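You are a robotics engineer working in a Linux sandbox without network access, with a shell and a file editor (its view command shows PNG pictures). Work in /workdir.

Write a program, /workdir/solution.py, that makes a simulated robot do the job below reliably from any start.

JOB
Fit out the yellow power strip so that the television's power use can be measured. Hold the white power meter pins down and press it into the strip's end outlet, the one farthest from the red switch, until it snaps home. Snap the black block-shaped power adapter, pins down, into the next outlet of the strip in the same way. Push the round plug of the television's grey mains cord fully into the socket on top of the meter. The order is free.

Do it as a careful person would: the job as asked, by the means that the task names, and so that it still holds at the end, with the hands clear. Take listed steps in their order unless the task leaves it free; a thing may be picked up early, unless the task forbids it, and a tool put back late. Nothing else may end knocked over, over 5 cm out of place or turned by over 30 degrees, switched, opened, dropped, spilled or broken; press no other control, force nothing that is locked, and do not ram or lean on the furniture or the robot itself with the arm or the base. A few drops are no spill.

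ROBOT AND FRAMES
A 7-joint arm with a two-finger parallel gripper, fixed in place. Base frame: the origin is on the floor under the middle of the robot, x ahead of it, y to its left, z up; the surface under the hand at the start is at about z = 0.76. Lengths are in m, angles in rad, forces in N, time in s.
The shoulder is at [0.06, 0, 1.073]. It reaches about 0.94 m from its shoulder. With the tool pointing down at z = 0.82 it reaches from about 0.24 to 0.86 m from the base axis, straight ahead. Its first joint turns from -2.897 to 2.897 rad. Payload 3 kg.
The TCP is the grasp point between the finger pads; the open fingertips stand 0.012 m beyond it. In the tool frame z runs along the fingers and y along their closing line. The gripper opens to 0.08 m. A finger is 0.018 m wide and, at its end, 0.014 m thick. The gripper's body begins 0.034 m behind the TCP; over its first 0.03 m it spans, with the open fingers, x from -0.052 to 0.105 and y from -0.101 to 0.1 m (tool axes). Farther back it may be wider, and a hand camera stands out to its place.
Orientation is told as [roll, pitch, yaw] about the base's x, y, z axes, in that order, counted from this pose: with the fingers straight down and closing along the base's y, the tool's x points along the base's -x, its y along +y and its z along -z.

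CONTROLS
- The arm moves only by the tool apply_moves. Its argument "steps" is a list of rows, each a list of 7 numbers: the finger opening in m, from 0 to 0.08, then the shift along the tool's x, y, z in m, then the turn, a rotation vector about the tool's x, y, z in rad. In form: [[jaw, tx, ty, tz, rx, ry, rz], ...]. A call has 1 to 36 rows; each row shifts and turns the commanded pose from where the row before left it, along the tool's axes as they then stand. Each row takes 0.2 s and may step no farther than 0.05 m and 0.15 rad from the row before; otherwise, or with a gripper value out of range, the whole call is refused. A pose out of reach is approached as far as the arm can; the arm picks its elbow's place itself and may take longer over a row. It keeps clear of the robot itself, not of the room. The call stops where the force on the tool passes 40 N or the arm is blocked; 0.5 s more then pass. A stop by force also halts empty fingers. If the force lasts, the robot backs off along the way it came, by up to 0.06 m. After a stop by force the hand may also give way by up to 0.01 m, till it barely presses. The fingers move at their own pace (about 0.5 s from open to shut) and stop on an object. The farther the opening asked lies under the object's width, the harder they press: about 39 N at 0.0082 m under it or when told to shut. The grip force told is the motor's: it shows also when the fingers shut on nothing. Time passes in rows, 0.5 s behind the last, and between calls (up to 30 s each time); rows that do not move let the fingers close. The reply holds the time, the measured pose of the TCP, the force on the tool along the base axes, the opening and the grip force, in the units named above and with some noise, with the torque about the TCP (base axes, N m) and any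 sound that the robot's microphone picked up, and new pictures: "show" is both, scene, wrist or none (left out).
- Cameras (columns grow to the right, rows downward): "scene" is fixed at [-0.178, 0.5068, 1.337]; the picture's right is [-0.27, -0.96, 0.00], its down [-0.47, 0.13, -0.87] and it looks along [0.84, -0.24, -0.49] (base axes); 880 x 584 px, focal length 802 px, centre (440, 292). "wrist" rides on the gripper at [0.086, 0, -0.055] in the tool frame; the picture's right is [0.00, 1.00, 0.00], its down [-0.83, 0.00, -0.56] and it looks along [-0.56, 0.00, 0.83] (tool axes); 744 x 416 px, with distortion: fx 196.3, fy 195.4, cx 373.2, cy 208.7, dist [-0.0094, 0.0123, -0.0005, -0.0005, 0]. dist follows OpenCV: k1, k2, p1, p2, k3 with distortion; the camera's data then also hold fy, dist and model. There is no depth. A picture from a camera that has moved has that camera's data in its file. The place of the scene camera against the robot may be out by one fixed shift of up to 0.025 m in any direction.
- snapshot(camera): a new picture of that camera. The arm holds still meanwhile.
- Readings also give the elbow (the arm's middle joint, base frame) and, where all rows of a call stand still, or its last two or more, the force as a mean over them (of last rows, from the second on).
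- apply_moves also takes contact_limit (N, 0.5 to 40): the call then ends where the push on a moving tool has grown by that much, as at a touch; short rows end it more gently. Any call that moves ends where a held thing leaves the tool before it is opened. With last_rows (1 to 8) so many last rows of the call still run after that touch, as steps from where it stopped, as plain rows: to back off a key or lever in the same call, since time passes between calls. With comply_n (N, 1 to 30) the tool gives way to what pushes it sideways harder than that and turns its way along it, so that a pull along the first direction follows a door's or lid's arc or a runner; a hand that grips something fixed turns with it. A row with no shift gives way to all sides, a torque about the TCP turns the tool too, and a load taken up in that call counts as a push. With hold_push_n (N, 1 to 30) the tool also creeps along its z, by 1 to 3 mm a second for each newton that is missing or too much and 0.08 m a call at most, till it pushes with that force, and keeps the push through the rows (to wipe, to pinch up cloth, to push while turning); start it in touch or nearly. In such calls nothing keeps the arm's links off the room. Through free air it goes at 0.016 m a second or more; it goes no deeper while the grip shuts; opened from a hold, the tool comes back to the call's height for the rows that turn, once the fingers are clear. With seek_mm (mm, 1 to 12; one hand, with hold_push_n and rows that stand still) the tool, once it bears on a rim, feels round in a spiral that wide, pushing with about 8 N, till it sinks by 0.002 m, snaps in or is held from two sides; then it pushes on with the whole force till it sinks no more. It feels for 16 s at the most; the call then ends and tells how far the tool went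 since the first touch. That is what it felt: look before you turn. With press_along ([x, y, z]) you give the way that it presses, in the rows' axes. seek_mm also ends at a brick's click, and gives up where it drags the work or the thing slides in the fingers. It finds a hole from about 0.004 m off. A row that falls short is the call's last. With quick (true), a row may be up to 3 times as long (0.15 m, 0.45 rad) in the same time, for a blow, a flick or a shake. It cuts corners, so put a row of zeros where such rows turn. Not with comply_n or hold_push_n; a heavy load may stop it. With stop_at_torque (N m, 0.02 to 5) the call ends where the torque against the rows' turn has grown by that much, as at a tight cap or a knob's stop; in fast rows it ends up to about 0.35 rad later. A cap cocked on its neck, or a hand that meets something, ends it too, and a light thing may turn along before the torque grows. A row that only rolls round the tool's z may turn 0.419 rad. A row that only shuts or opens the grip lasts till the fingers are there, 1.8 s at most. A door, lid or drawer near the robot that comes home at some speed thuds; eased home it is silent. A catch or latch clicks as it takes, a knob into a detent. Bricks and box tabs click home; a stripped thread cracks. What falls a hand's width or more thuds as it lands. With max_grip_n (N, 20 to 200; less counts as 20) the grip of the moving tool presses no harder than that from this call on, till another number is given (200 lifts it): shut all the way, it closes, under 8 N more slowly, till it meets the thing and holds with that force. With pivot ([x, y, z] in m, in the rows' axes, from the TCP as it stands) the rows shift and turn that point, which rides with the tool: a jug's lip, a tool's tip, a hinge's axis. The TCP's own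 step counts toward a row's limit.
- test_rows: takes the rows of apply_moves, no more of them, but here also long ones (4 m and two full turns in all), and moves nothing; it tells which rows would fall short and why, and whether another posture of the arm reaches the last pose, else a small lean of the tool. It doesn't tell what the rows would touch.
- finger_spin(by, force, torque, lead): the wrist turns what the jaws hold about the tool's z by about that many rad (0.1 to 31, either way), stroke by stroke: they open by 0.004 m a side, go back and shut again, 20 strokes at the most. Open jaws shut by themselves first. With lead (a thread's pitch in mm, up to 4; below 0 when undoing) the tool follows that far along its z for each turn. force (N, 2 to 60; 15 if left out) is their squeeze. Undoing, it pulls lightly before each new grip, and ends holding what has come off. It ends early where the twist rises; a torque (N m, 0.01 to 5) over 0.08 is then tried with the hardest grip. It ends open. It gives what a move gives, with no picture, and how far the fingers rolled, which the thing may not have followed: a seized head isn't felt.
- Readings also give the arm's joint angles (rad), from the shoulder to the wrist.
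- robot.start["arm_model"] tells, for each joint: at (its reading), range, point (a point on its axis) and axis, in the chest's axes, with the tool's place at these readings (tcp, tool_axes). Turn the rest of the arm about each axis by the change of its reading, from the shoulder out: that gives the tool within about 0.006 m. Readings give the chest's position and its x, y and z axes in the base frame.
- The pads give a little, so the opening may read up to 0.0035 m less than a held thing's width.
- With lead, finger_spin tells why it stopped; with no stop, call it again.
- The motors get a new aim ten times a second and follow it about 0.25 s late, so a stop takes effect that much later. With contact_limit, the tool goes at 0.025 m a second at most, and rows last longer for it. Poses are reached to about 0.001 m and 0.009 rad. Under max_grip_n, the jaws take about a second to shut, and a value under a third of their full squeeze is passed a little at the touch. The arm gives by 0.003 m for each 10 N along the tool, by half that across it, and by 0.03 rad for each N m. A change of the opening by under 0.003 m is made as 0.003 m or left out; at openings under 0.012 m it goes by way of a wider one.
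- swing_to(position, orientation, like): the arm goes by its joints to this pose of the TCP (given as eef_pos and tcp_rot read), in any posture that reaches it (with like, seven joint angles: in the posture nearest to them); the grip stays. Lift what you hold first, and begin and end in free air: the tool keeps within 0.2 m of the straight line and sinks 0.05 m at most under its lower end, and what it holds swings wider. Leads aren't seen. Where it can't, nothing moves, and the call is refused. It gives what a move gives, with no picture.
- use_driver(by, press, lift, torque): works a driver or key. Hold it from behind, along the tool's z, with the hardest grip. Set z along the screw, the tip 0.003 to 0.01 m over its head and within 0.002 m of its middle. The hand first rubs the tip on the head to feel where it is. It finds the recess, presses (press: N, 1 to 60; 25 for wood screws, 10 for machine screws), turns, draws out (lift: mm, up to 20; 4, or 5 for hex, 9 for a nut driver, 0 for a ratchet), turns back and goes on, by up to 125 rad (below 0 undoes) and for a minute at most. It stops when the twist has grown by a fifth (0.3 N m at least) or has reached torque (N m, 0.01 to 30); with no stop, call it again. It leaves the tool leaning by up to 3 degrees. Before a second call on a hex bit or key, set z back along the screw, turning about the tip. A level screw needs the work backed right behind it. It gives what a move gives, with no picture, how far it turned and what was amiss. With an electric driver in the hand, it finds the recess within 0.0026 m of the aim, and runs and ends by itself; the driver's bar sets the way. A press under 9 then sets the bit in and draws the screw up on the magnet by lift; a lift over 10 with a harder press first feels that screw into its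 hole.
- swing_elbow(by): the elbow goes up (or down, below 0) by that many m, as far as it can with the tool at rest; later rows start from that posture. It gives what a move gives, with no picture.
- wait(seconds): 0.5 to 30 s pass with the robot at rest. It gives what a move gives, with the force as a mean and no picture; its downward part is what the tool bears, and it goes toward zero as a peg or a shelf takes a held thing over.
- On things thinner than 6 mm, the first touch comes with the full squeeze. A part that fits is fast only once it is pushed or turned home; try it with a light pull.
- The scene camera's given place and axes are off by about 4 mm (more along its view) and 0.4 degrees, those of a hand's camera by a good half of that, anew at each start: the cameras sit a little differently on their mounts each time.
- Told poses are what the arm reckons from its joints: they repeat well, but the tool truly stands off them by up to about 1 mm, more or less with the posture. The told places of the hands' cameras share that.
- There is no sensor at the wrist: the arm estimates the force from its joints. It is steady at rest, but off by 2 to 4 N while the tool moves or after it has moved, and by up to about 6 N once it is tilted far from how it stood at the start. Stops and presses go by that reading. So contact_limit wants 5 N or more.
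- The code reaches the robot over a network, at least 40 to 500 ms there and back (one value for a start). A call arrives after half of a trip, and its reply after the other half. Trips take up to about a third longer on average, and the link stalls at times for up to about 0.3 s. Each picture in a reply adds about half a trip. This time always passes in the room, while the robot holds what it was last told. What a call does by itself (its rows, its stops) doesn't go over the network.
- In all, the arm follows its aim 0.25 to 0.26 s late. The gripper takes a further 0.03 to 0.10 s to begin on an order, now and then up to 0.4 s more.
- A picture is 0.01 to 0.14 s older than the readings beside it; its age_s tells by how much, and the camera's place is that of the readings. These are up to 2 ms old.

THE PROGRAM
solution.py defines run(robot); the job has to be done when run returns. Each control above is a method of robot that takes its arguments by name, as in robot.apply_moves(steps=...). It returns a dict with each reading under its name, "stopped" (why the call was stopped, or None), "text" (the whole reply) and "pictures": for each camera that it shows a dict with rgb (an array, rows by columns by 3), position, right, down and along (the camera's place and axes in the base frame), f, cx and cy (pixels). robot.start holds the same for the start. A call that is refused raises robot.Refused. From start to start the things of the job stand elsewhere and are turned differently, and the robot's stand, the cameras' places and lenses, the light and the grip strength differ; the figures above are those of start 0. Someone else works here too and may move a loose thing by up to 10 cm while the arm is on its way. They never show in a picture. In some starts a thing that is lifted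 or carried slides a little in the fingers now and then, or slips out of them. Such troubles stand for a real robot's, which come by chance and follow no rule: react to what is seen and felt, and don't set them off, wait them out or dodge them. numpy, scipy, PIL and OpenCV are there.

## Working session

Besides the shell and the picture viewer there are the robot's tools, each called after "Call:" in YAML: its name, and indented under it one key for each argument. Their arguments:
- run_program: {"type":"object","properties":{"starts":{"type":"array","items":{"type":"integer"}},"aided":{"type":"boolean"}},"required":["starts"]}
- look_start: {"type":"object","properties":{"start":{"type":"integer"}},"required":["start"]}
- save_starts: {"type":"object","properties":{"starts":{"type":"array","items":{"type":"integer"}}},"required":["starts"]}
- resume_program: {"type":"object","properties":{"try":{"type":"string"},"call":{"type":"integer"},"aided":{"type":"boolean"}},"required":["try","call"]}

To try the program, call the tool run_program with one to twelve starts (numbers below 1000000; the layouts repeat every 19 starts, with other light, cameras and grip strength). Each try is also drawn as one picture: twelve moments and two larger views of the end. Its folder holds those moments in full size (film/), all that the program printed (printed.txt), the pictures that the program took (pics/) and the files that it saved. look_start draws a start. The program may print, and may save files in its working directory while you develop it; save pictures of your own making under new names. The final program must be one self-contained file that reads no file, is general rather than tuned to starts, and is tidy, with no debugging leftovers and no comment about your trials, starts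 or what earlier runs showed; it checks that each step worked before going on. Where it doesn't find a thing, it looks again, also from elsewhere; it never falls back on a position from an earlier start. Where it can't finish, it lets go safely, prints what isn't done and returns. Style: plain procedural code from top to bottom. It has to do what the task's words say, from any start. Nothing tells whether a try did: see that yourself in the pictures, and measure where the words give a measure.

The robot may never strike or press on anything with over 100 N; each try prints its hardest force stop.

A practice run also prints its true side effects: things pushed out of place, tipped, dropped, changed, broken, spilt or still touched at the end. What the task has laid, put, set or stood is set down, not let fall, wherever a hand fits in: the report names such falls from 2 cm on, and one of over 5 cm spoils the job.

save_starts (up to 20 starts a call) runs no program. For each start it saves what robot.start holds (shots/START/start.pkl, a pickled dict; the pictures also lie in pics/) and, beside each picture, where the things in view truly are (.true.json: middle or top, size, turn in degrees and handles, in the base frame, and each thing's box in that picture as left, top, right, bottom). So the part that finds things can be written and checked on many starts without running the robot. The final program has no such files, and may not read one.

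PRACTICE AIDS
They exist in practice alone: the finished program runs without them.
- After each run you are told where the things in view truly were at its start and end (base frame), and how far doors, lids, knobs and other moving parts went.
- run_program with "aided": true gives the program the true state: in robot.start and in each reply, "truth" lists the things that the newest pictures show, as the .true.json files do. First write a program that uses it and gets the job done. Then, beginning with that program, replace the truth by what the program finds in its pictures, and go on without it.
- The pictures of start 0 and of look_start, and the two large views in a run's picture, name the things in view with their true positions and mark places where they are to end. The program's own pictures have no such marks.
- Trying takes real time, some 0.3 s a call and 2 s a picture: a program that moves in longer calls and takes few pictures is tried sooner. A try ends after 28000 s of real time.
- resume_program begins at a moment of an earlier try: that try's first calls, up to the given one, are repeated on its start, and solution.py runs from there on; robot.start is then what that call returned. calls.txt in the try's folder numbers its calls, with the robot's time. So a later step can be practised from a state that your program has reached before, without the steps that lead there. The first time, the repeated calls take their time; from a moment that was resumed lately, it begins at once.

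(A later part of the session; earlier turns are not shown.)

View /workdir/v/scene0.jpg

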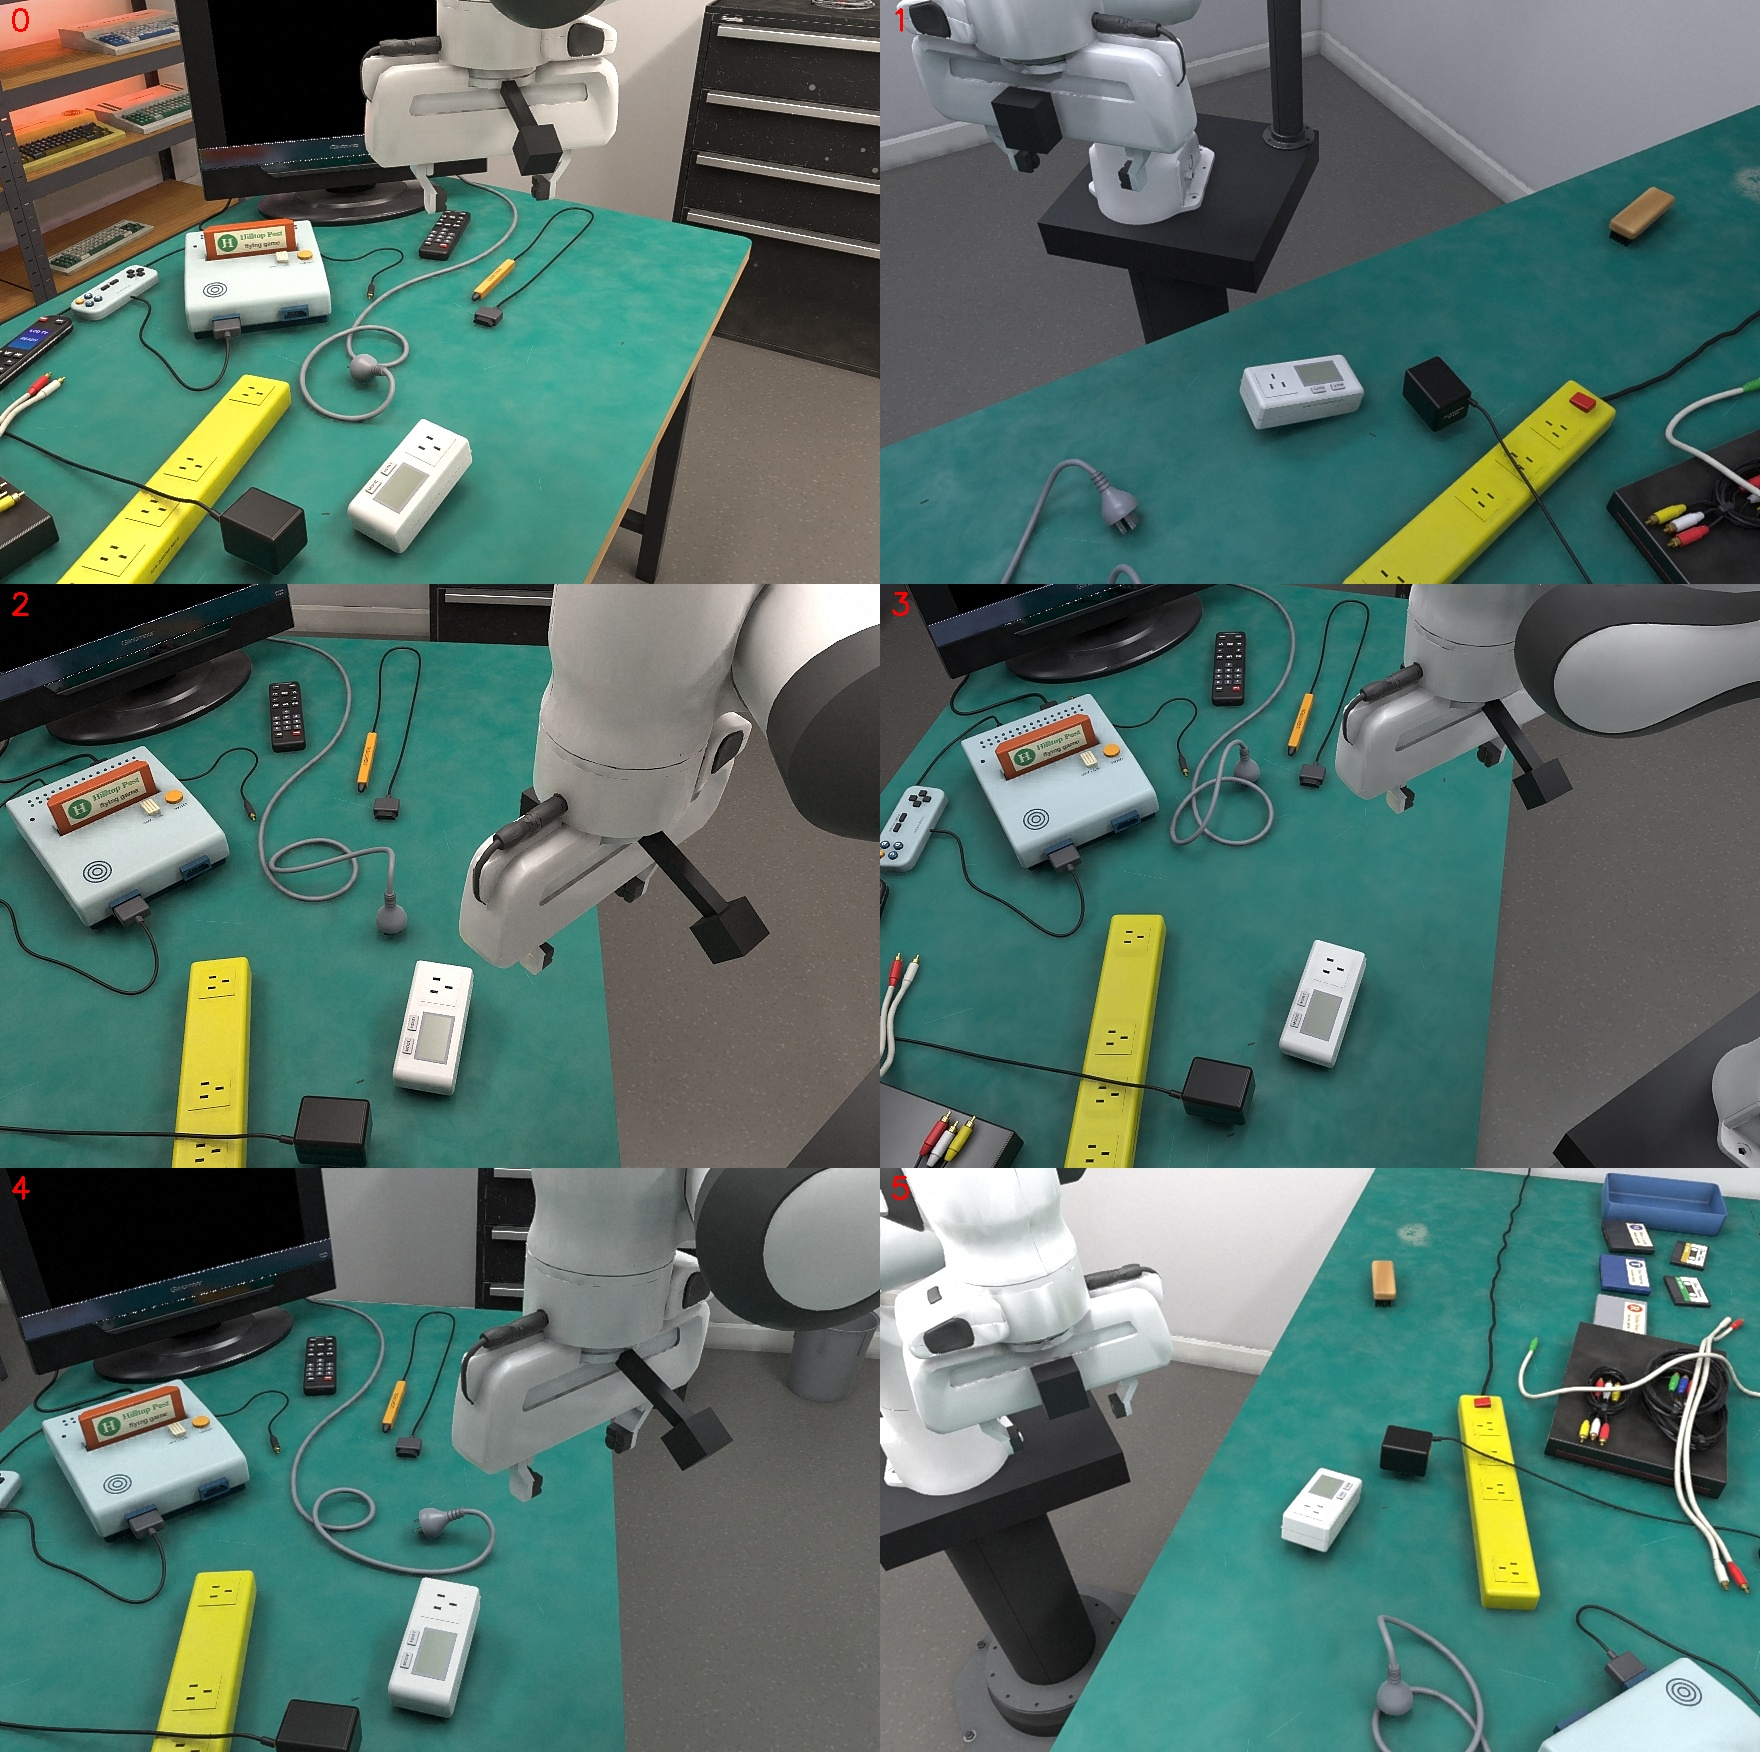

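View /workdir/v/scene1.jpg

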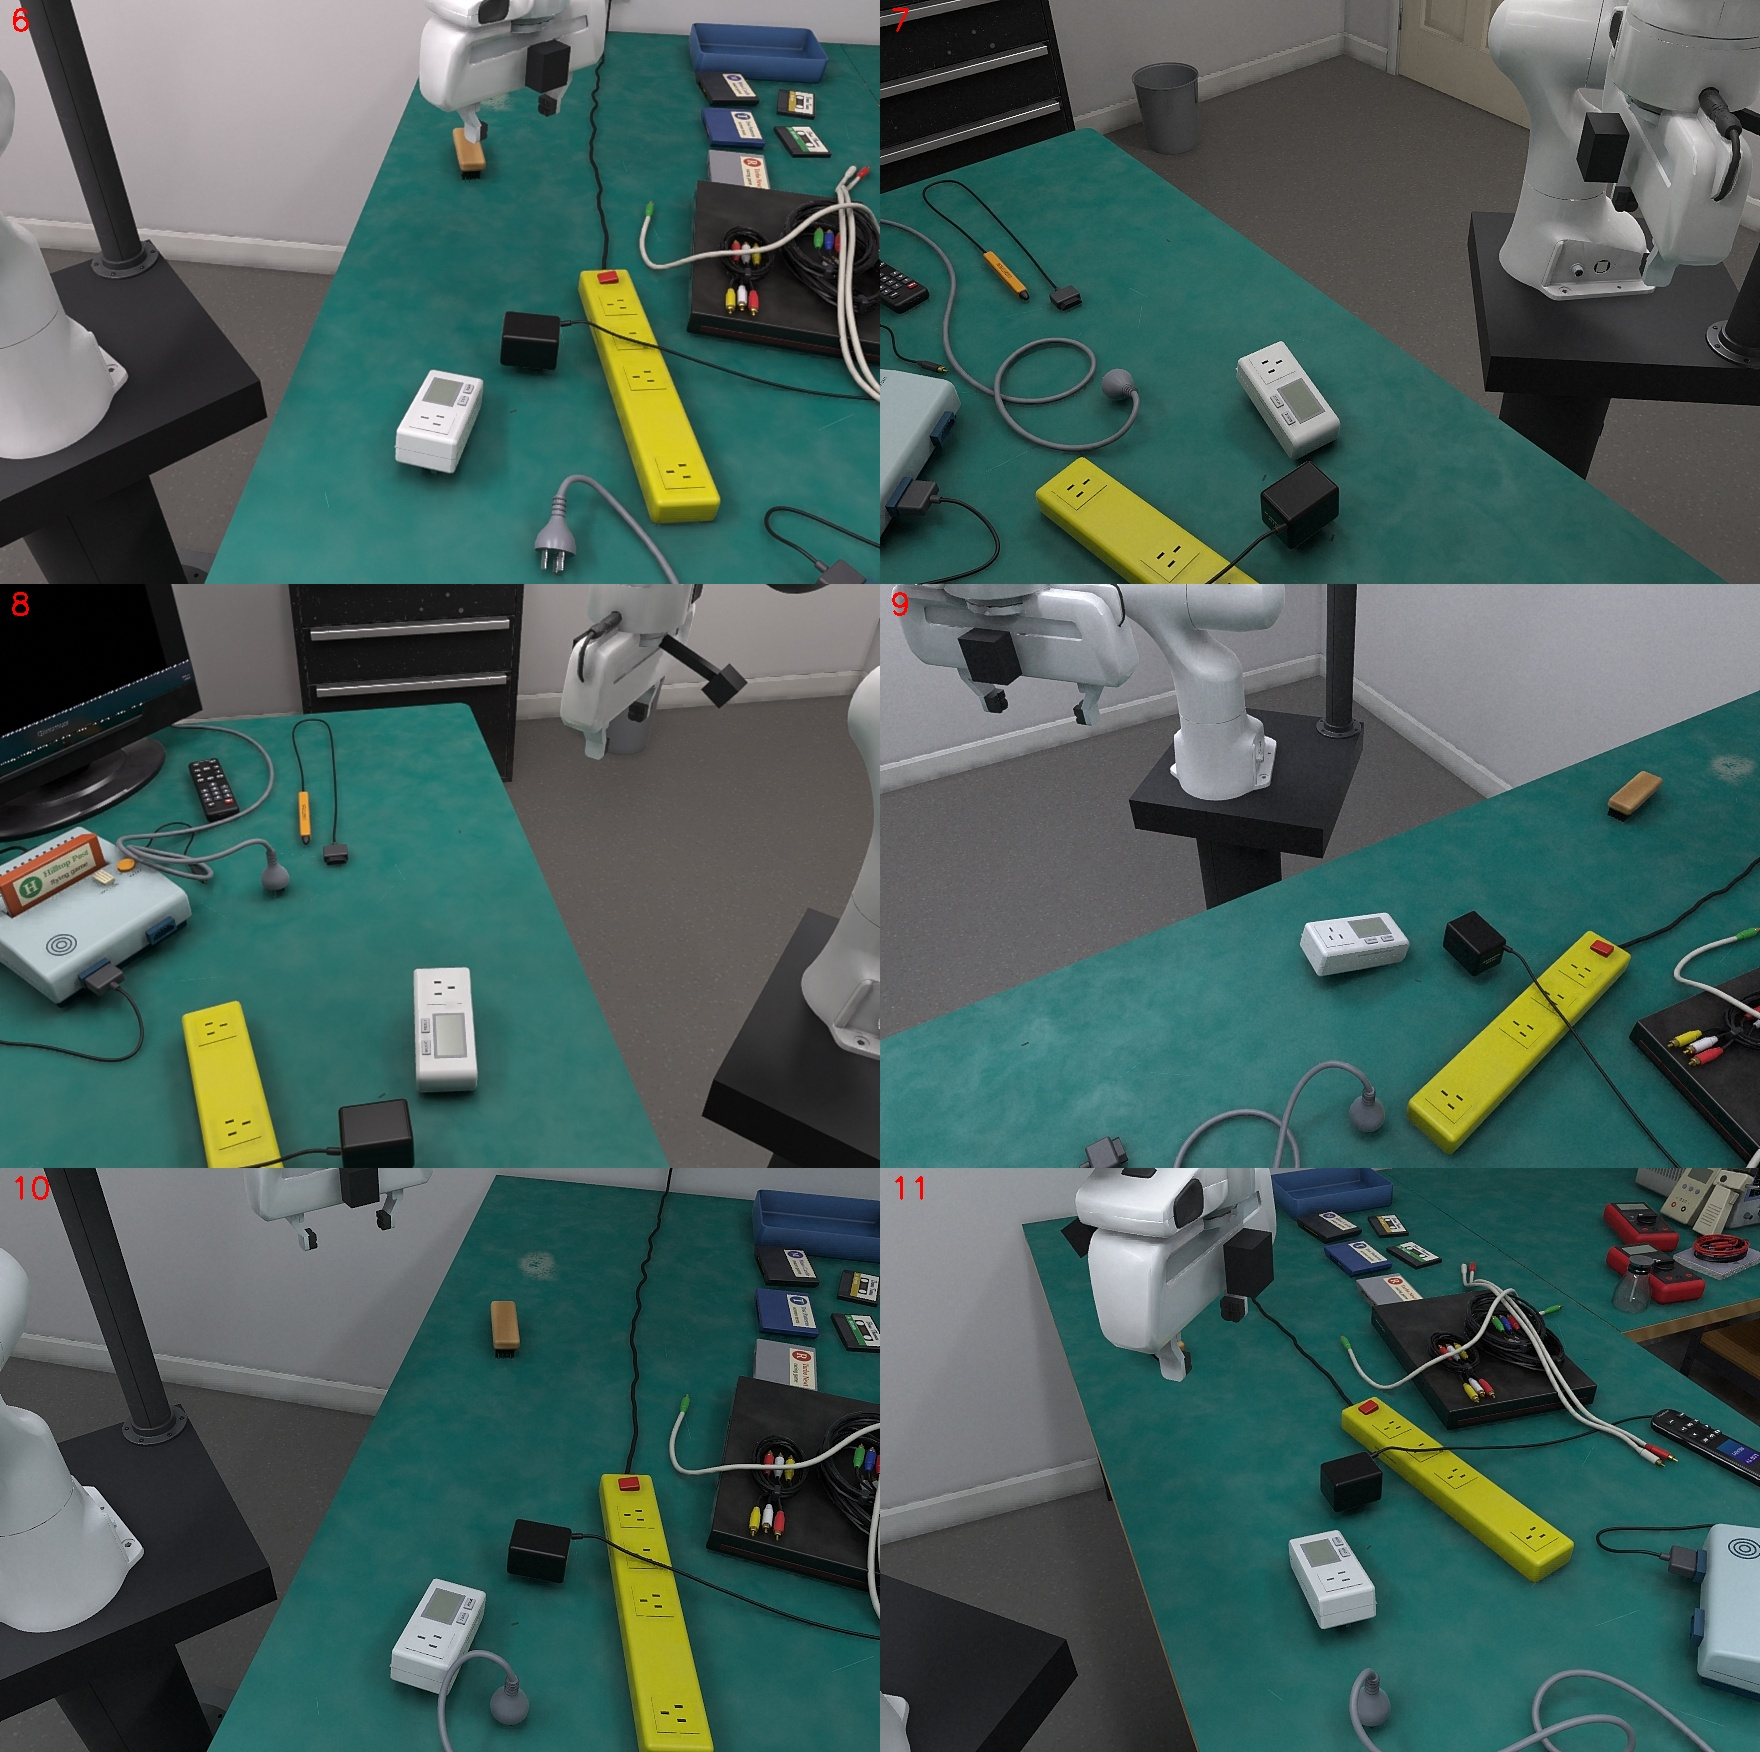

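View /workdir/v/scene2.jpg

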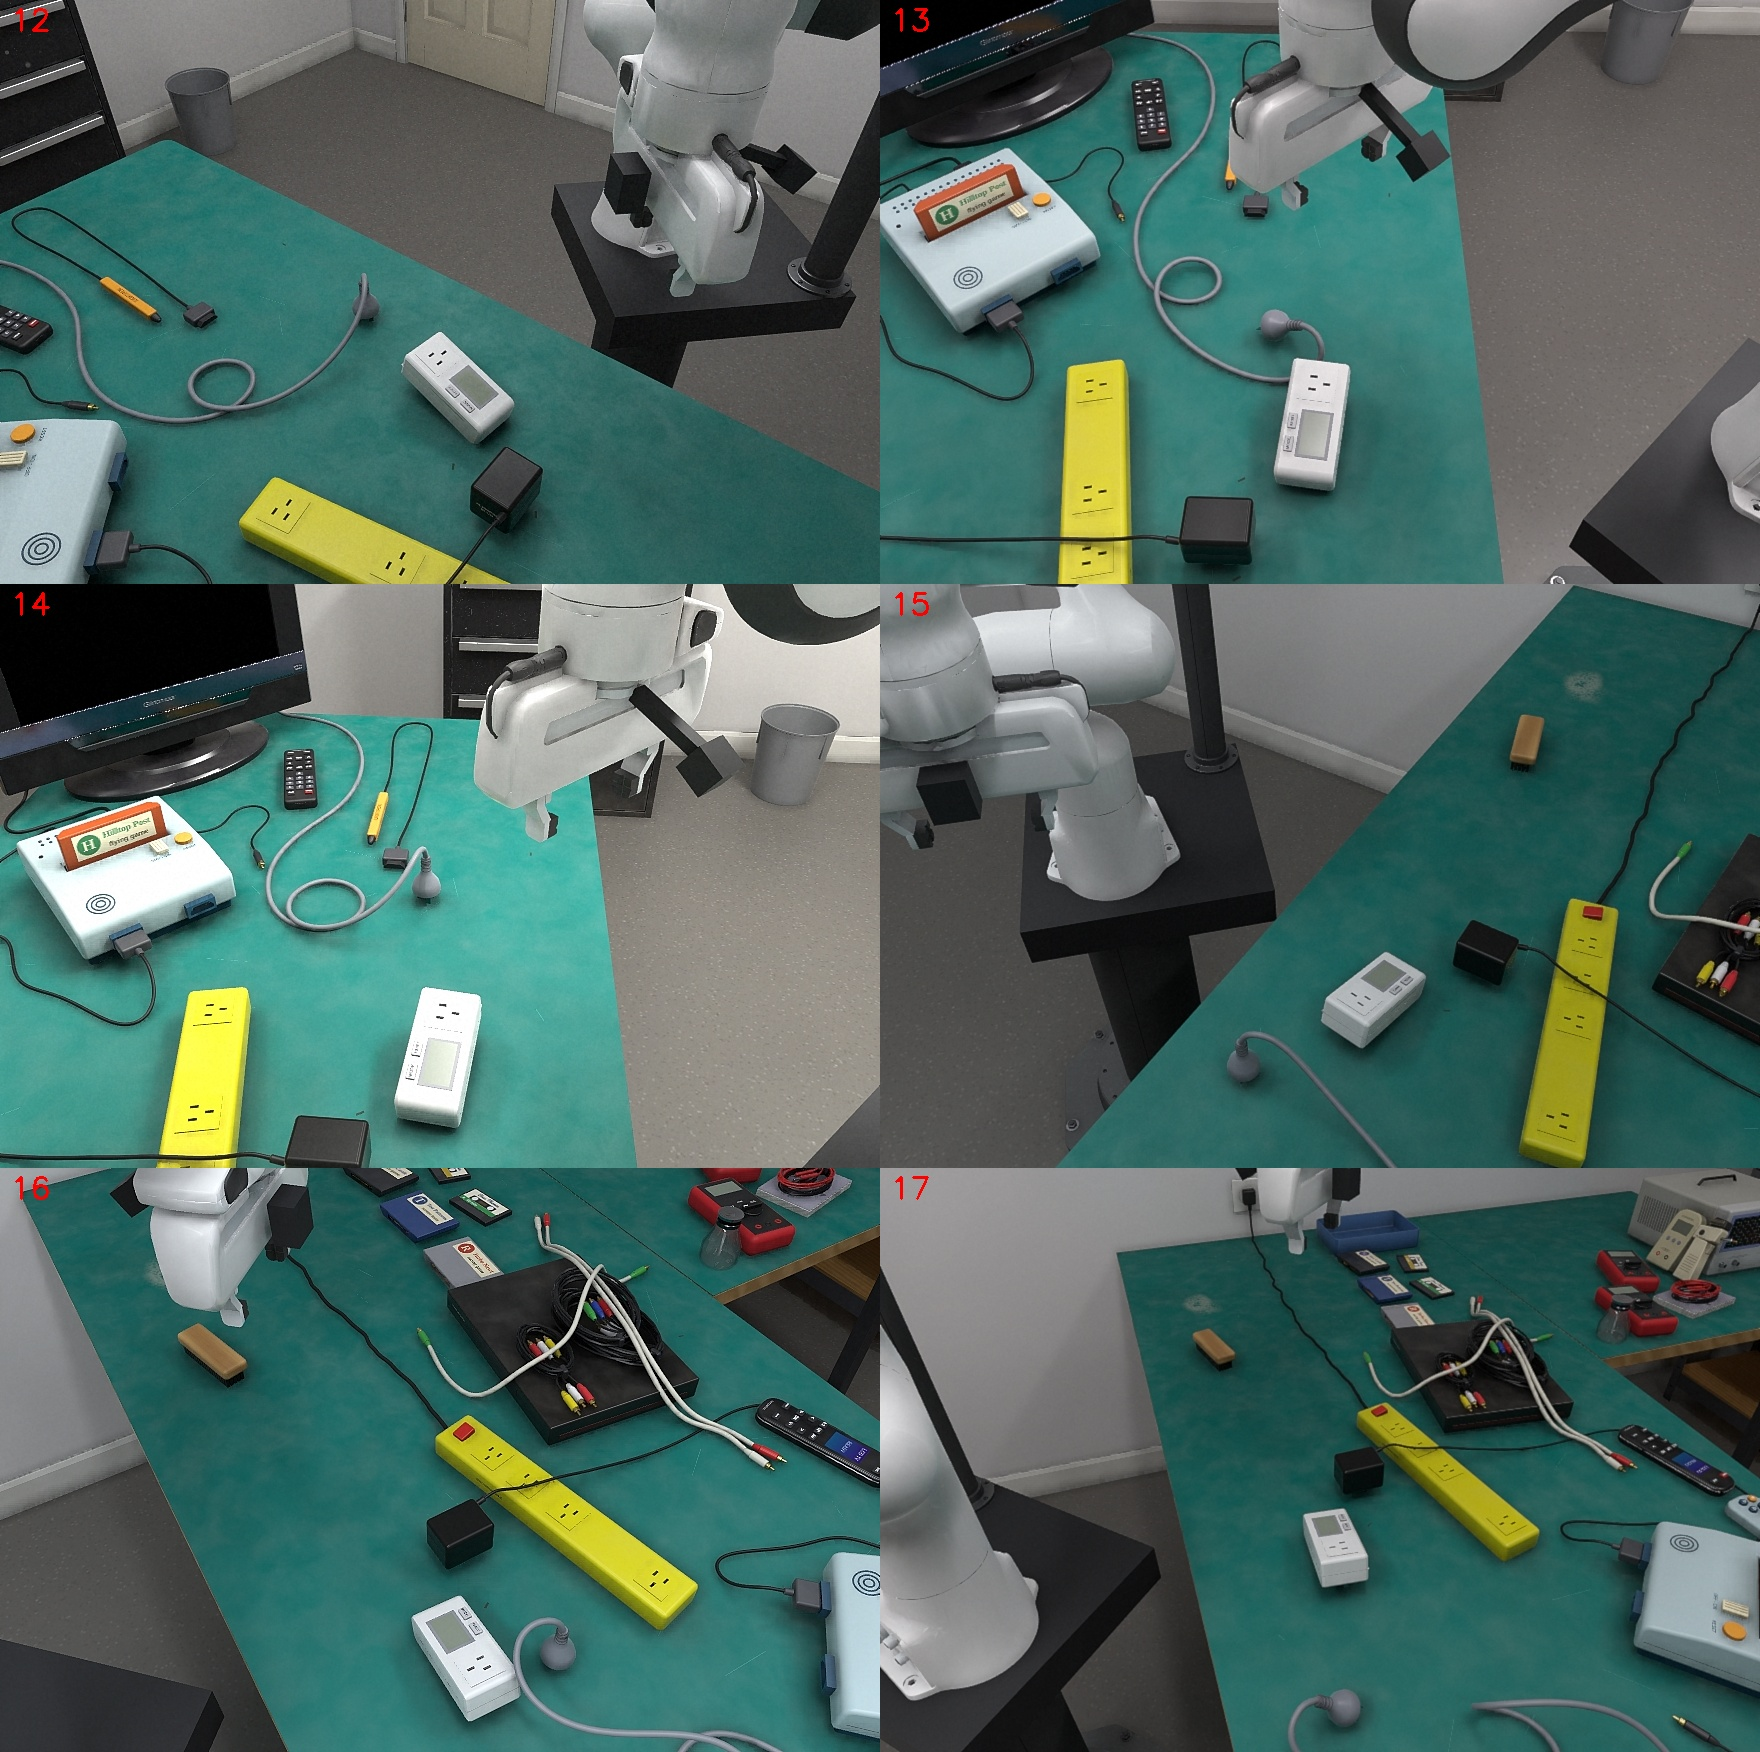

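View /workdir/v/wrist0.jpg

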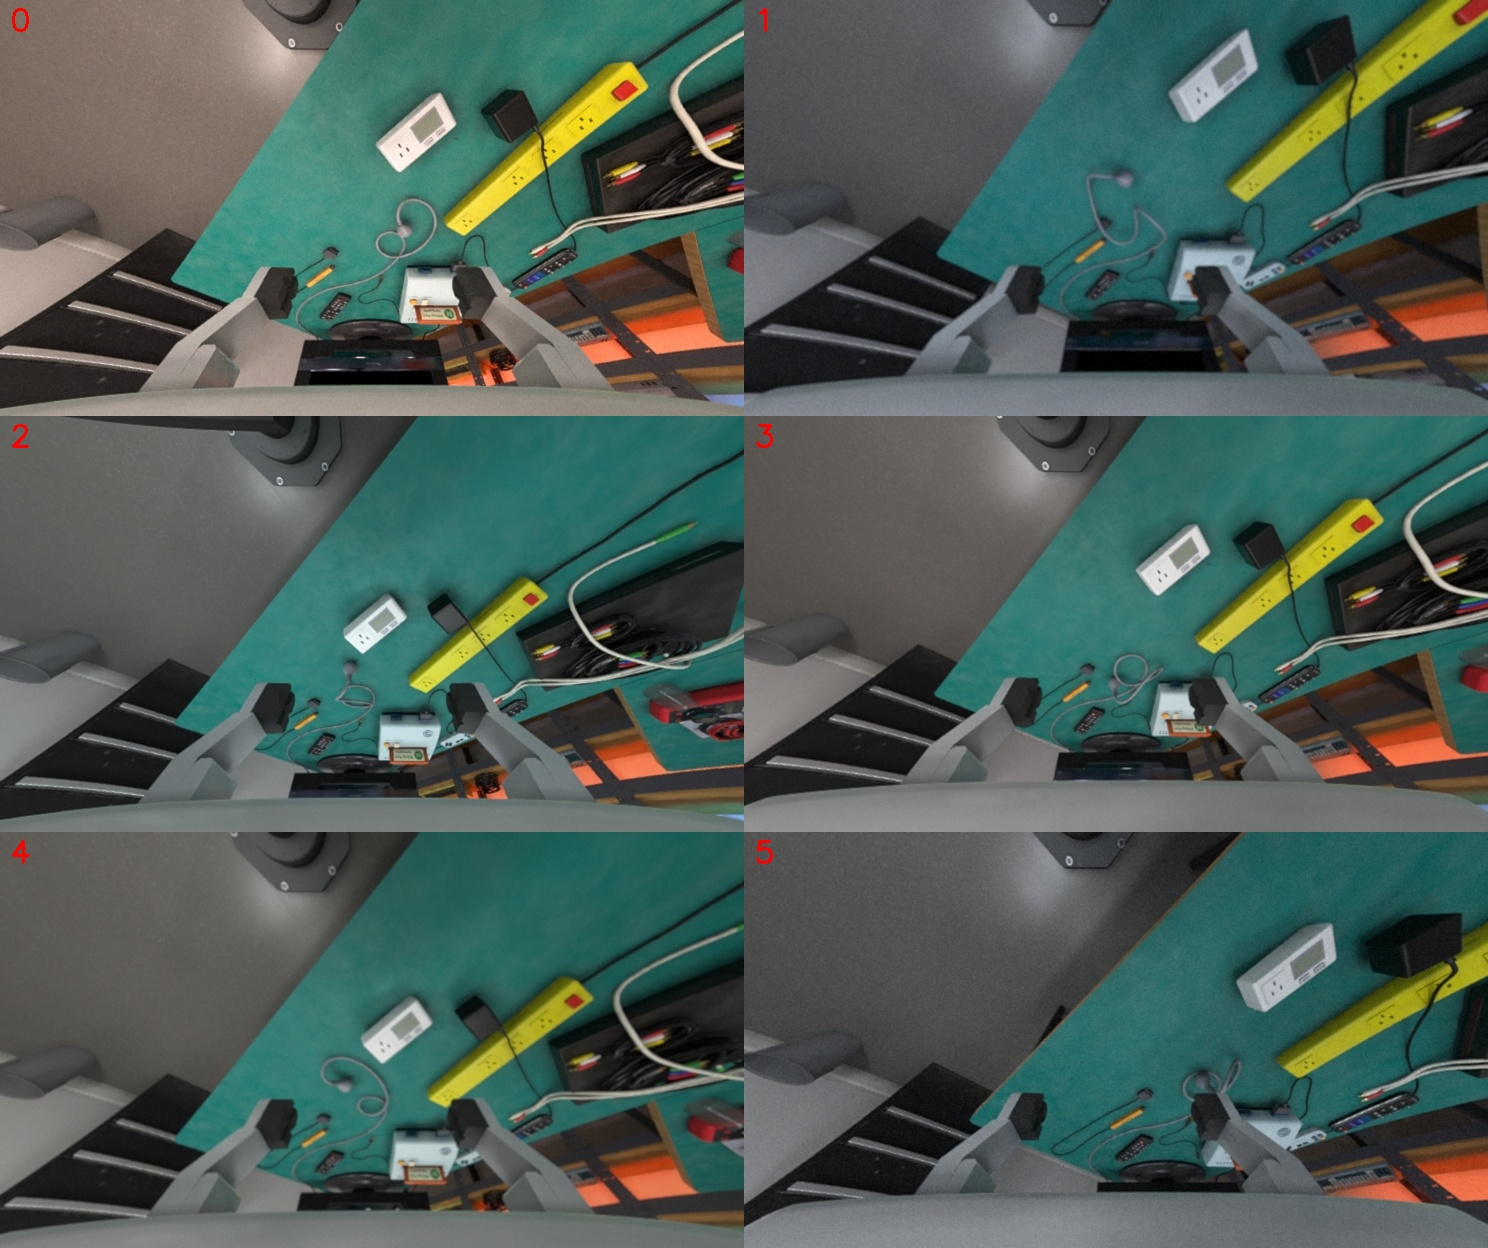

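```bash
cd /workdir; python3 -c "
import cv2, numpy as np, json
ims=[]
for i in range(19):
    im=cv2.imread(f'shots/{i}/pics/000_scene.png')
    t=[t for t in json.load(open(f'shots/{i}/pics/000_scene.true.json'))['things'] if t['name']=='television plug'][0]
    b=t['box']; cx,cy=(b[0]+b[2])//2,(b[1]+b[3])//2
    p=cv2.copyMakeBorder(im,80,80,80,80,0)
    c=cv2.resize(p[cy+80-55:cy+80+45,cx+80-50:cx+80+50],None,fx=3.5,fy=3.5,interpolation=cv2.INTER_CUBIC)
    cv2.putText(c,f'{i} y{t[\"yaw\"]} t{t[\"tilt\"]}',(5,20),0,.6,(0,0,255),2); ims.append(c)
ims.append(ims[0]*0)
cv2.imwrite('v/plugs.jpg', np.vstack([np.hstack(ims[j:j+5]) for j in range(0,20,5)]))
"
```

```text
(no output)
```

View /workdir/v/plugs.jpg

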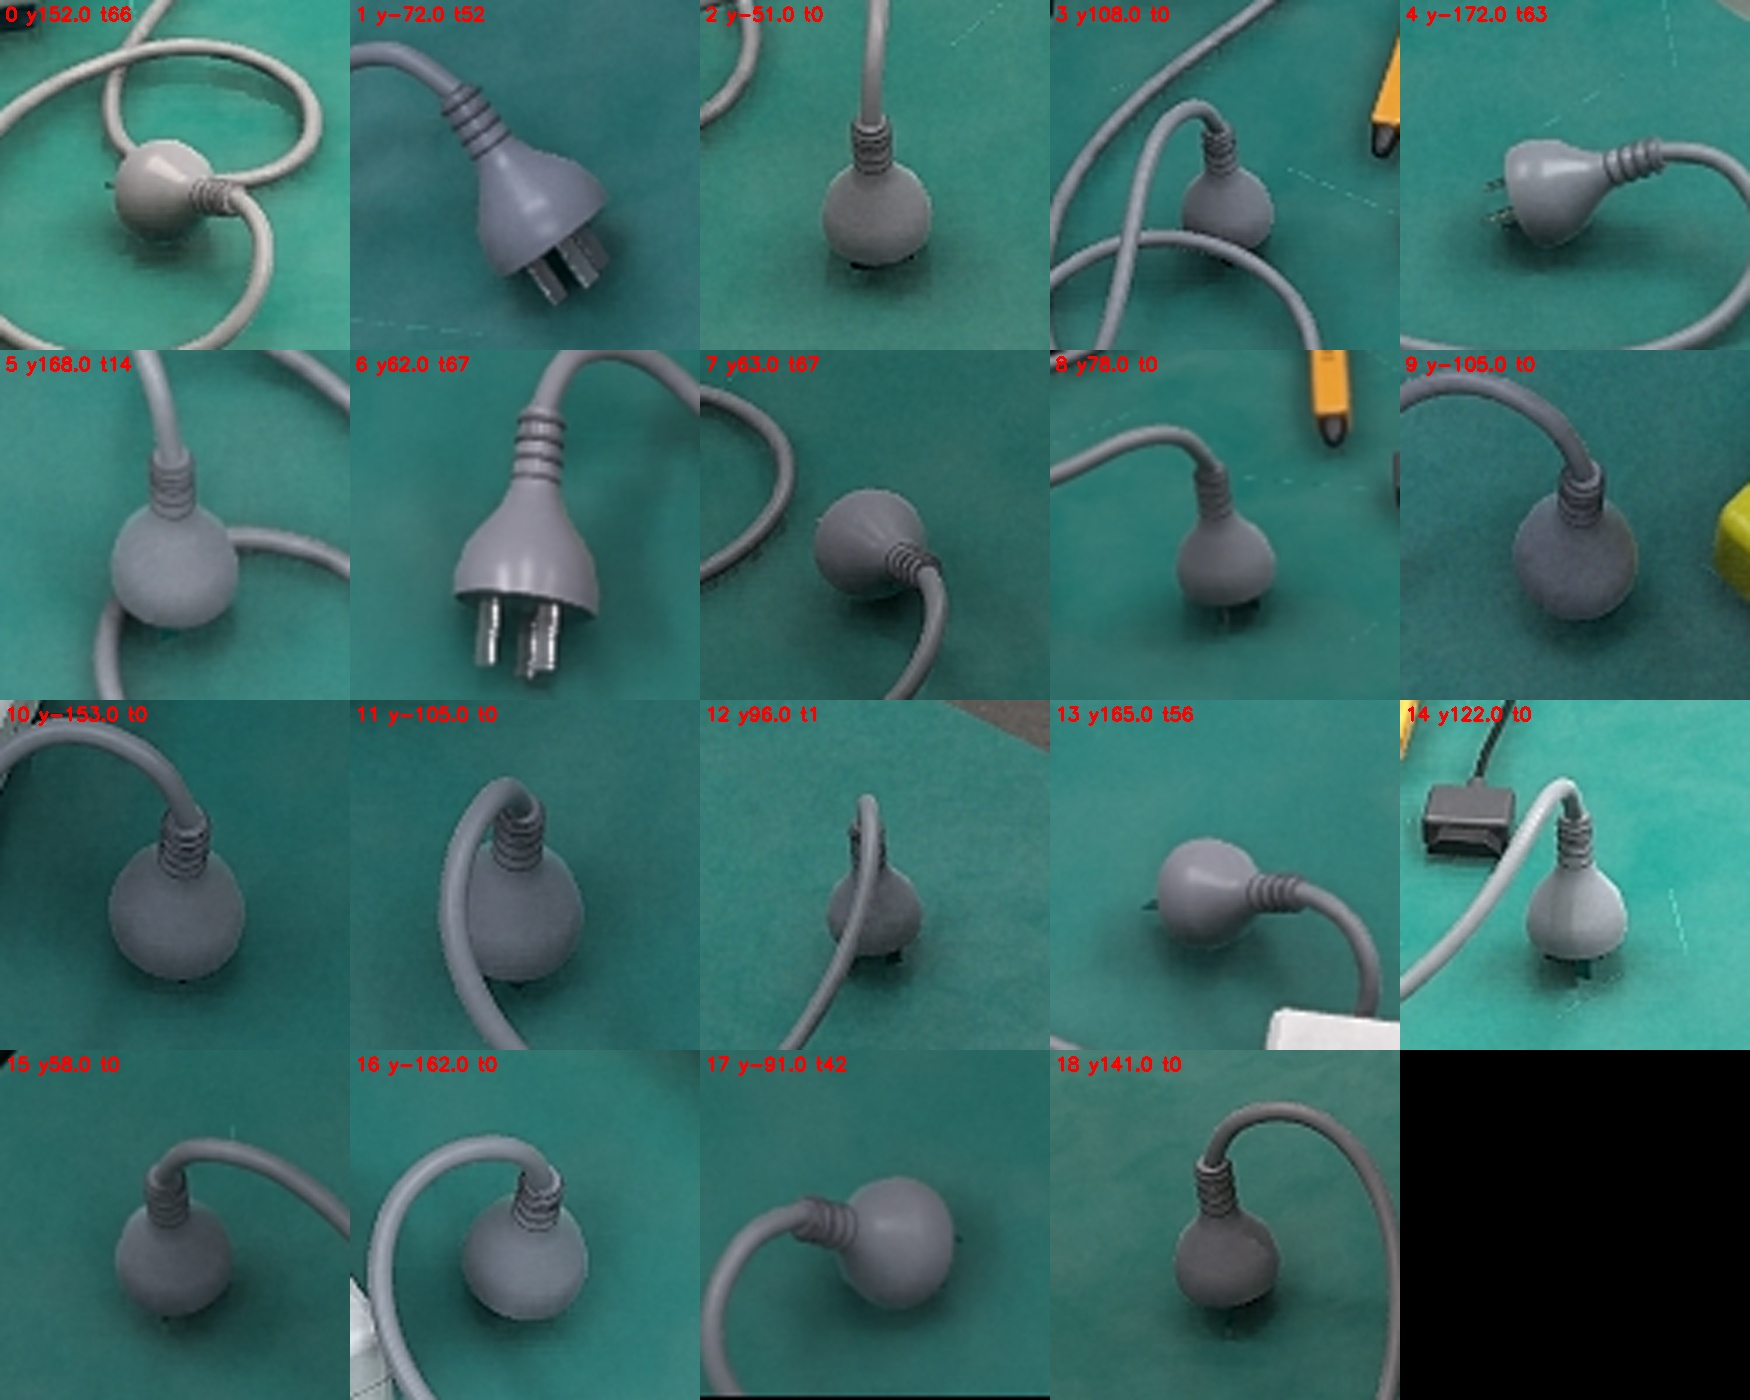

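```bash
mkdir -p /workdir/dev; cd /workdir/dev; cat > base0.py <<'EOF'
import numpy as np, cv2, pickle, time
from scipy.spatial.transform import Rotation as Rot
np.set_printoptions(precision=4, suppress=True, linewidth=160)
DOWN = np.diag([-1.0, 1.0, -1.0])
CAM = np.array([0.086,0,-0.055])
LOG=[]
def rz(a): return Rot.from_euler('z',a,degrees=True).as_matrix()
def ry(a): return Rot.from_euler('y',a,degrees=True).as_matrix()
def rx(a): return Rot.from_euler('x',a,degrees=True).as_matrix()
def pose(r): return np.array(r['eef_pos'],float), Rot.from_euler('xyz',r['tcp_rot']).as_matrix()@DOWN
def tool(yaw,pitch=0): return rz(yaw)@ry(pitch)@DOWN
class S: pass
def rows_to(p0,R0,p1,R1,jaw,step=0.045,turn=0.14):
    w=Rot.from_matrix(R0.T@R1).as_rotvec()
    n=int(max(1,np.ceil(np.linalg.norm(p1-p0)/step),np.ceil(np.linalg.norm(w)/turn)))
    rows=[];R=R0
    for i in range(n):
        rows.append([float(jaw)]+[float(v) for v in R.T@(p1-p0)/n]+[float(v) for v in w/n]); R=R@Rot.from_rotvec(w/n).as_matrix()
    return rows
def note(r,tag):
    S.r=r; LOG.append((tag,r))
    print(tag,'t',r['time_s'],'p',r['eef_pos'],'rot',np.round(np.degrees(r['tcp_rot']),1),'F',r['force'],'T',r['torque'],'op',r['opening'],r['grasp_force'],'stop',r['stopped'])
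    return r
def go(p,R=None,jaw=None,tag='',step=0.045,turn=0.14,still=0,**kw):
    p0,R0=pose(S.r)
    if R is None: R=R0
    if jaw is not None: S.jaw=jaw
    rows=rows_to(p0,R0,np.array(p,float),R,S.jaw,step,turn)+[[S.jaw,0,0,0,0,0,0]]*still
    while len(rows)>36:
        S.robot.apply_moves(steps=rows[:36]); rows=rows[36:]
    r=S.robot.apply_moves(steps=rows,**kw)
    note(r,tag); p1,R1=pose(r)
    e=np.linalg.norm(p1-p); a=np.degrees(np.linalg.norm(Rot.from_matrix(R1.T@R).as_rotvec()))
    print('     err mm',(p1-p)*1000,'deg %.2f'%a, 'q',r['joint angles'])
    return r
def still(n,jaw=None,tag='',**kw):
    if jaw is not None: S.jaw=jaw
    return note(S.robot.apply_moves(steps=[[S.jaw,0,0,0,0,0,0]]*n,**kw),tag)
def init(robot,jaw=0.08):
    S.robot=robot; S.r=robot.start; S.jaw=jaw; LOG.append(('start',robot.start))
def truth(name,r=None):
    for tag,r in LOG[::-1]:
        t=r.get('truth')
        if t:
            if isinstance(t,dict): t=t.get('things',t)
            for x in t:
                if x['name']==name: return x
def save(): pickle.dump(LOG,open('log.pkl','wb'))
def look_at(target,yaw,pitch,dist,off=0,**kw):
    R=tool(yaw,pitch); d=R@ry(off)@np.array([-0.56,0,0.83]); d/=np.linalg.norm(d)
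    p=np.array(target)-d*dist-R@CAM
    return go(p,R,**kw)
EOF
cat > e1.py <<'EOF'
def run(robot):
    init(robot)
    print(robot.start.get('truth'))
    o1=np.array(truth('right board outlet')['centre']); o2=np.array(truth('second board outlet')['centre'])
    m=np.array(truth('meter outlet')['centre']); a=np.array(truth('power adapter')['centre']); pl=np.array(truth('television plug')['centre'])
    r=go([0.45,0.42,0.98],tool(-33,0),tag='over',show='both',still=2)
    print(r['text'])
    r=still(2,jaw=0.0,tag='shut',show='both')
    r=still(3,jaw=0.03,tag='30',show='wrist')
    r=still(3,jaw=0.08,tag='80',show='wrist')
    def over(t,yaw,h,tag,back=0.05):
        R=tool(yaw,0); go(t+[0,0,h]-R[:,0]*back,R,tag=tag,show='wrist',still=2)
    over(m,-52,0.035,'meter',0.04)
    over(a+[0,0,0.03],-45,0.035,'adapter',0.04)
    over(o2,-33,0.07,'o2',0.04)
    over(o1,-33,0.07,'o1h',0.04)
    over(o1,-33,0.02,'o1',0.03)
    go(o1+[0,0,0.12],tool(-33,0),tag='up')
    go(o1+[0,0,0.12],tool(57,0),tag='up')
    over(o1,57,0.03,'o1b',0.04)
    go(o1+[0,0,0.12],tool(57,0),tag='up')
    over(pl,57,0.1,'plug',0.0)
    over(pl,0,0.1,'plug',0.06)
    go([0.45,0.35,1.0],tool(0,0),tag='end',show='both')
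    save()
EOF
cat base0.py e1.py > ../solution.py
```

```text
(no output)
```

Call:
run_program:
  starts: [0]
  aided: true

```text
start 0: the program ran to its end; ended at 30 s after 16 calls; force stops 0; side effects: none; picture: runs/002_start0/film.png
truly, at the start (base frame, m): second board outlet middle [0.493, 0.57, 0.794], turned -33.0 degrees; right board outlet middle [0.6, 0.5, 0.794], turned -33.0 degrees; television plug middle [0.625, 0.359, 0.783], turned 152.0 degrees; meter outlet middle [0.427, 0.337, 0.82], turned -52.0 degrees; meter reset key middle [0.416, 0.382, 0.81], slid to -0.0 (shut 0.0, open 0.001); meter mode key middle [0.402, 0.4, 0.804], slid to -0.0 (shut 0.0, open 0.001); power meter middle [0.409, 0.359, 0.782], turned -52.0 degrees; power adapter middle [0.379, 0.506, 0.791], turned -45.0 degrees; power board middle [0.478, 0.579, 0.777], turned -33.0 degrees
truly, at the end (base frame, m): second board outlet middle [0.493, 0.57, 0.794], turned -33.0 degrees; right board outlet middle [0.6, 0.5, 0.794], turned -33.0 degrees; television plug middle [0.625, 0.359, 0.783], turned 152.0 degrees; meter outlet middle [0.427, 0.337, 0.82], turned -52.0 degrees; meter reset key middle [0.416, 0.382, 0.81], slid to -0.0 (shut 0.0, open 0.001); meter mode key middle [0.402, 0.4, 0.804], slid to -0.0 (shut 0.0, open 0.001); power meter middle [0.409, 0.359, 0.782], turned -52.0 degrees; power adapter middle [0.379, 0.506, 0.791], turned -45.0 degrees; power board middle [0.478, 0.579, 0.777], turned -33.0 degrees; power board switch middle [0.347, 0.664, 0.796], turned to 12.0 degrees (shut -12.0, open 12.0); light pen plug middle [0.732, 0.168, 0.767], turned 45.0 degrees; gamepad plug middle [0.756, 0.521, 0.791],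 turned -91.0 degrees; console reset button middle [0.862, 0.403, 0.831], slid to -0.0 (shut 0.0, open 0.003)
truly, parts that move: meter reset key slides from 0 (shut) to 1 (open) mm: -0 at the start, -0 to -0 on the way, -0 at the end; meter mode key slides from 0 (shut) to 1 (open) mm: -0 at the start, -0 to -0 on the way, -0 at the end; console reset button slides from 0 (shut) to 3 (open) mm: -0 at the start, -0 to -0 on the way, -0 at the end; console power switch slides from 0 (shut) to 12 (open) mm: 12 at the start, 12 to 12 on the way, 12 at the end; universal remote mute key slides from 0 (shut) to 1 (open) mm: -0 at the start, -0 to -0 on the way, -0 at the end; power board switch turns from -12 (shut) to 12 (open) degrees: 12 at the start, 12 to 12 on the way, 12 at the end
  err mm [0.1735 0.2204 0.1   ] deg 0.35 q [0.627, 0.236, 0.035, 2.414, -0.017, 0.487, 1.581]
adapter t 10.6 p [0.4079, 0.4779, 0.8555] rot [  0.    0.  -45.2] F [1.1, -0.2, 0.5] T [0.05, 0.1, 0.03] op 0.0799 0.1 stop None
     err mm [ 0.6157  0.1843 -0.5   ] deg 0.21 q [0.831, 0.443, 0.112, 2.068, -0.082, 0.634, 1.785]
o2 t 12.5 p [0.527, 0.548, 0.863] rot [ -0.1   0.  -32.9] F [1.4, -1.3, -0.9] T [0.04, 0.08, 0.03] op 0.0799 0.0 stop None
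     err mm [ 0.4532 -0.2144 -1.    ] deg 0.16 q [0.77, 0.775, 0.122, 1.466, -0.108, 0.909, 1.497]
o1h t 14.2 p [0.6336, 0.4782, 0.8643] rot [ -0.1   0.  -32.9] F [-0.8, 0.8, 0.7] T [-0.14, -0.15, 0.04] op 0.0799 0.2 stop None
     err mm [ 0.0532 -0.0144  0.3   ] deg 0.16 q [0.627, 0.866, 0.096, 1.295, -0.089, 0.986, 1.312]
o1 t 15.6 p [0.6252, 0.484, 0.814] rot [ -0.1   0.  -32.9] F [0.4, -0.3, -0.2] T [0.07, 0.07, -0.02] op 0.0799 0.0 stop None
     err mm [ 0.0399  0.3392 -0.    ] deg 0.16 q [0.644, 0.939, 0.089, 1.299, -0.093, 0.908, 1.328]
up t 16.9 p [0.5999, 0.4996, 0.9134] rot [  0.2   0.1 -33.5] F [-0.2, -0.2, 1.4] T [0.1, 0.05, -0.01] op 0.0799 0.1 stop None
     err mm [-0.1 -0.4 -0.6] deg 0.58 q [0.672, 0.75, 0.101, 1.367, -0.077, 1.025, 1.37]
up t 19.9 p [0.6, 0.4999, 0.914] rot [-0.1  0.  57.5] F [0.9, -1.3, 0.8] T [0.1, 0.02, 0.08] op 0.0799 0.0 stop None
     err mm [ 0.  -0.1  0. ] deg 0.54 q [0.485, 0.785, 0.363, 1.354, -0.295, 1.054, -0.108]
o1b t 21.6 p [0.6212, 0.5332, 0.824] rot [ 0.   0.2 56.8] F [2.7, 1.7, 0.6] T [-0.14, 0.25, 0.12] op 0.0799 0.1 stop None
     err mm [-0.5856 -0.3468 -0.    ] deg 0.32 q [0.574, 1.079, 0.314, 1.054, -0.319, 1.058, -0.101]
up t 23.0 p [0.6007, 0.4993, 0.9138] rot [ 0.1 -0.1 56.7] F [1.6, 0.2, 0.9] T [-0.08, 0.21, 0.12] op 0.0799 0.1 stop None
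     err mm [ 0.7 -0.7 -0.2] deg 0.32 q [0.489, 0.785, 0.354, 1.354, -0.283, 1.051, -0.103]
plug t 24.8 p [0.6251, 0.3596, 0.8832] rot [ 0.1 -0.2 57.3] F [0.2, -0.6, 0.8] T [0.02, -0.05, 0.08] op 0.0799 0.1 stop None
     err mm [0.1 0.6 0.2] deg 0.39 q [0.267, 0.616, 0.34, 1.728, -0.258, 0.84, -0.278]
plug t 27.5 p [0.6844, 0.3587, 0.8829] rot [-0.4 -0.2 -0.1] F [0.4, -1.0, 0.2] T [0.05, -0.04, 0.01] op 0.0799 0.1 stop None
     err mm [-0.6 -0.3 -0.1] deg 0.45 q [0.421, 0.744, 0.133, 1.464, -0.12, 0.942, 0.592]
end t 29.6 p [0.4497, 0.3494, 1.0006] rot [ 0.1  0.1 -0.1] F [0.3, 0.2, 1.2] T [0.04, 0.09, -0.01] op 0.0799 0.1 stop None
     err mm [-0.3 -0.6  0.6] deg 0.17 q [0.447, 0.014, 0.284, 2.246, -0.002, 0.881, 0.733]
```

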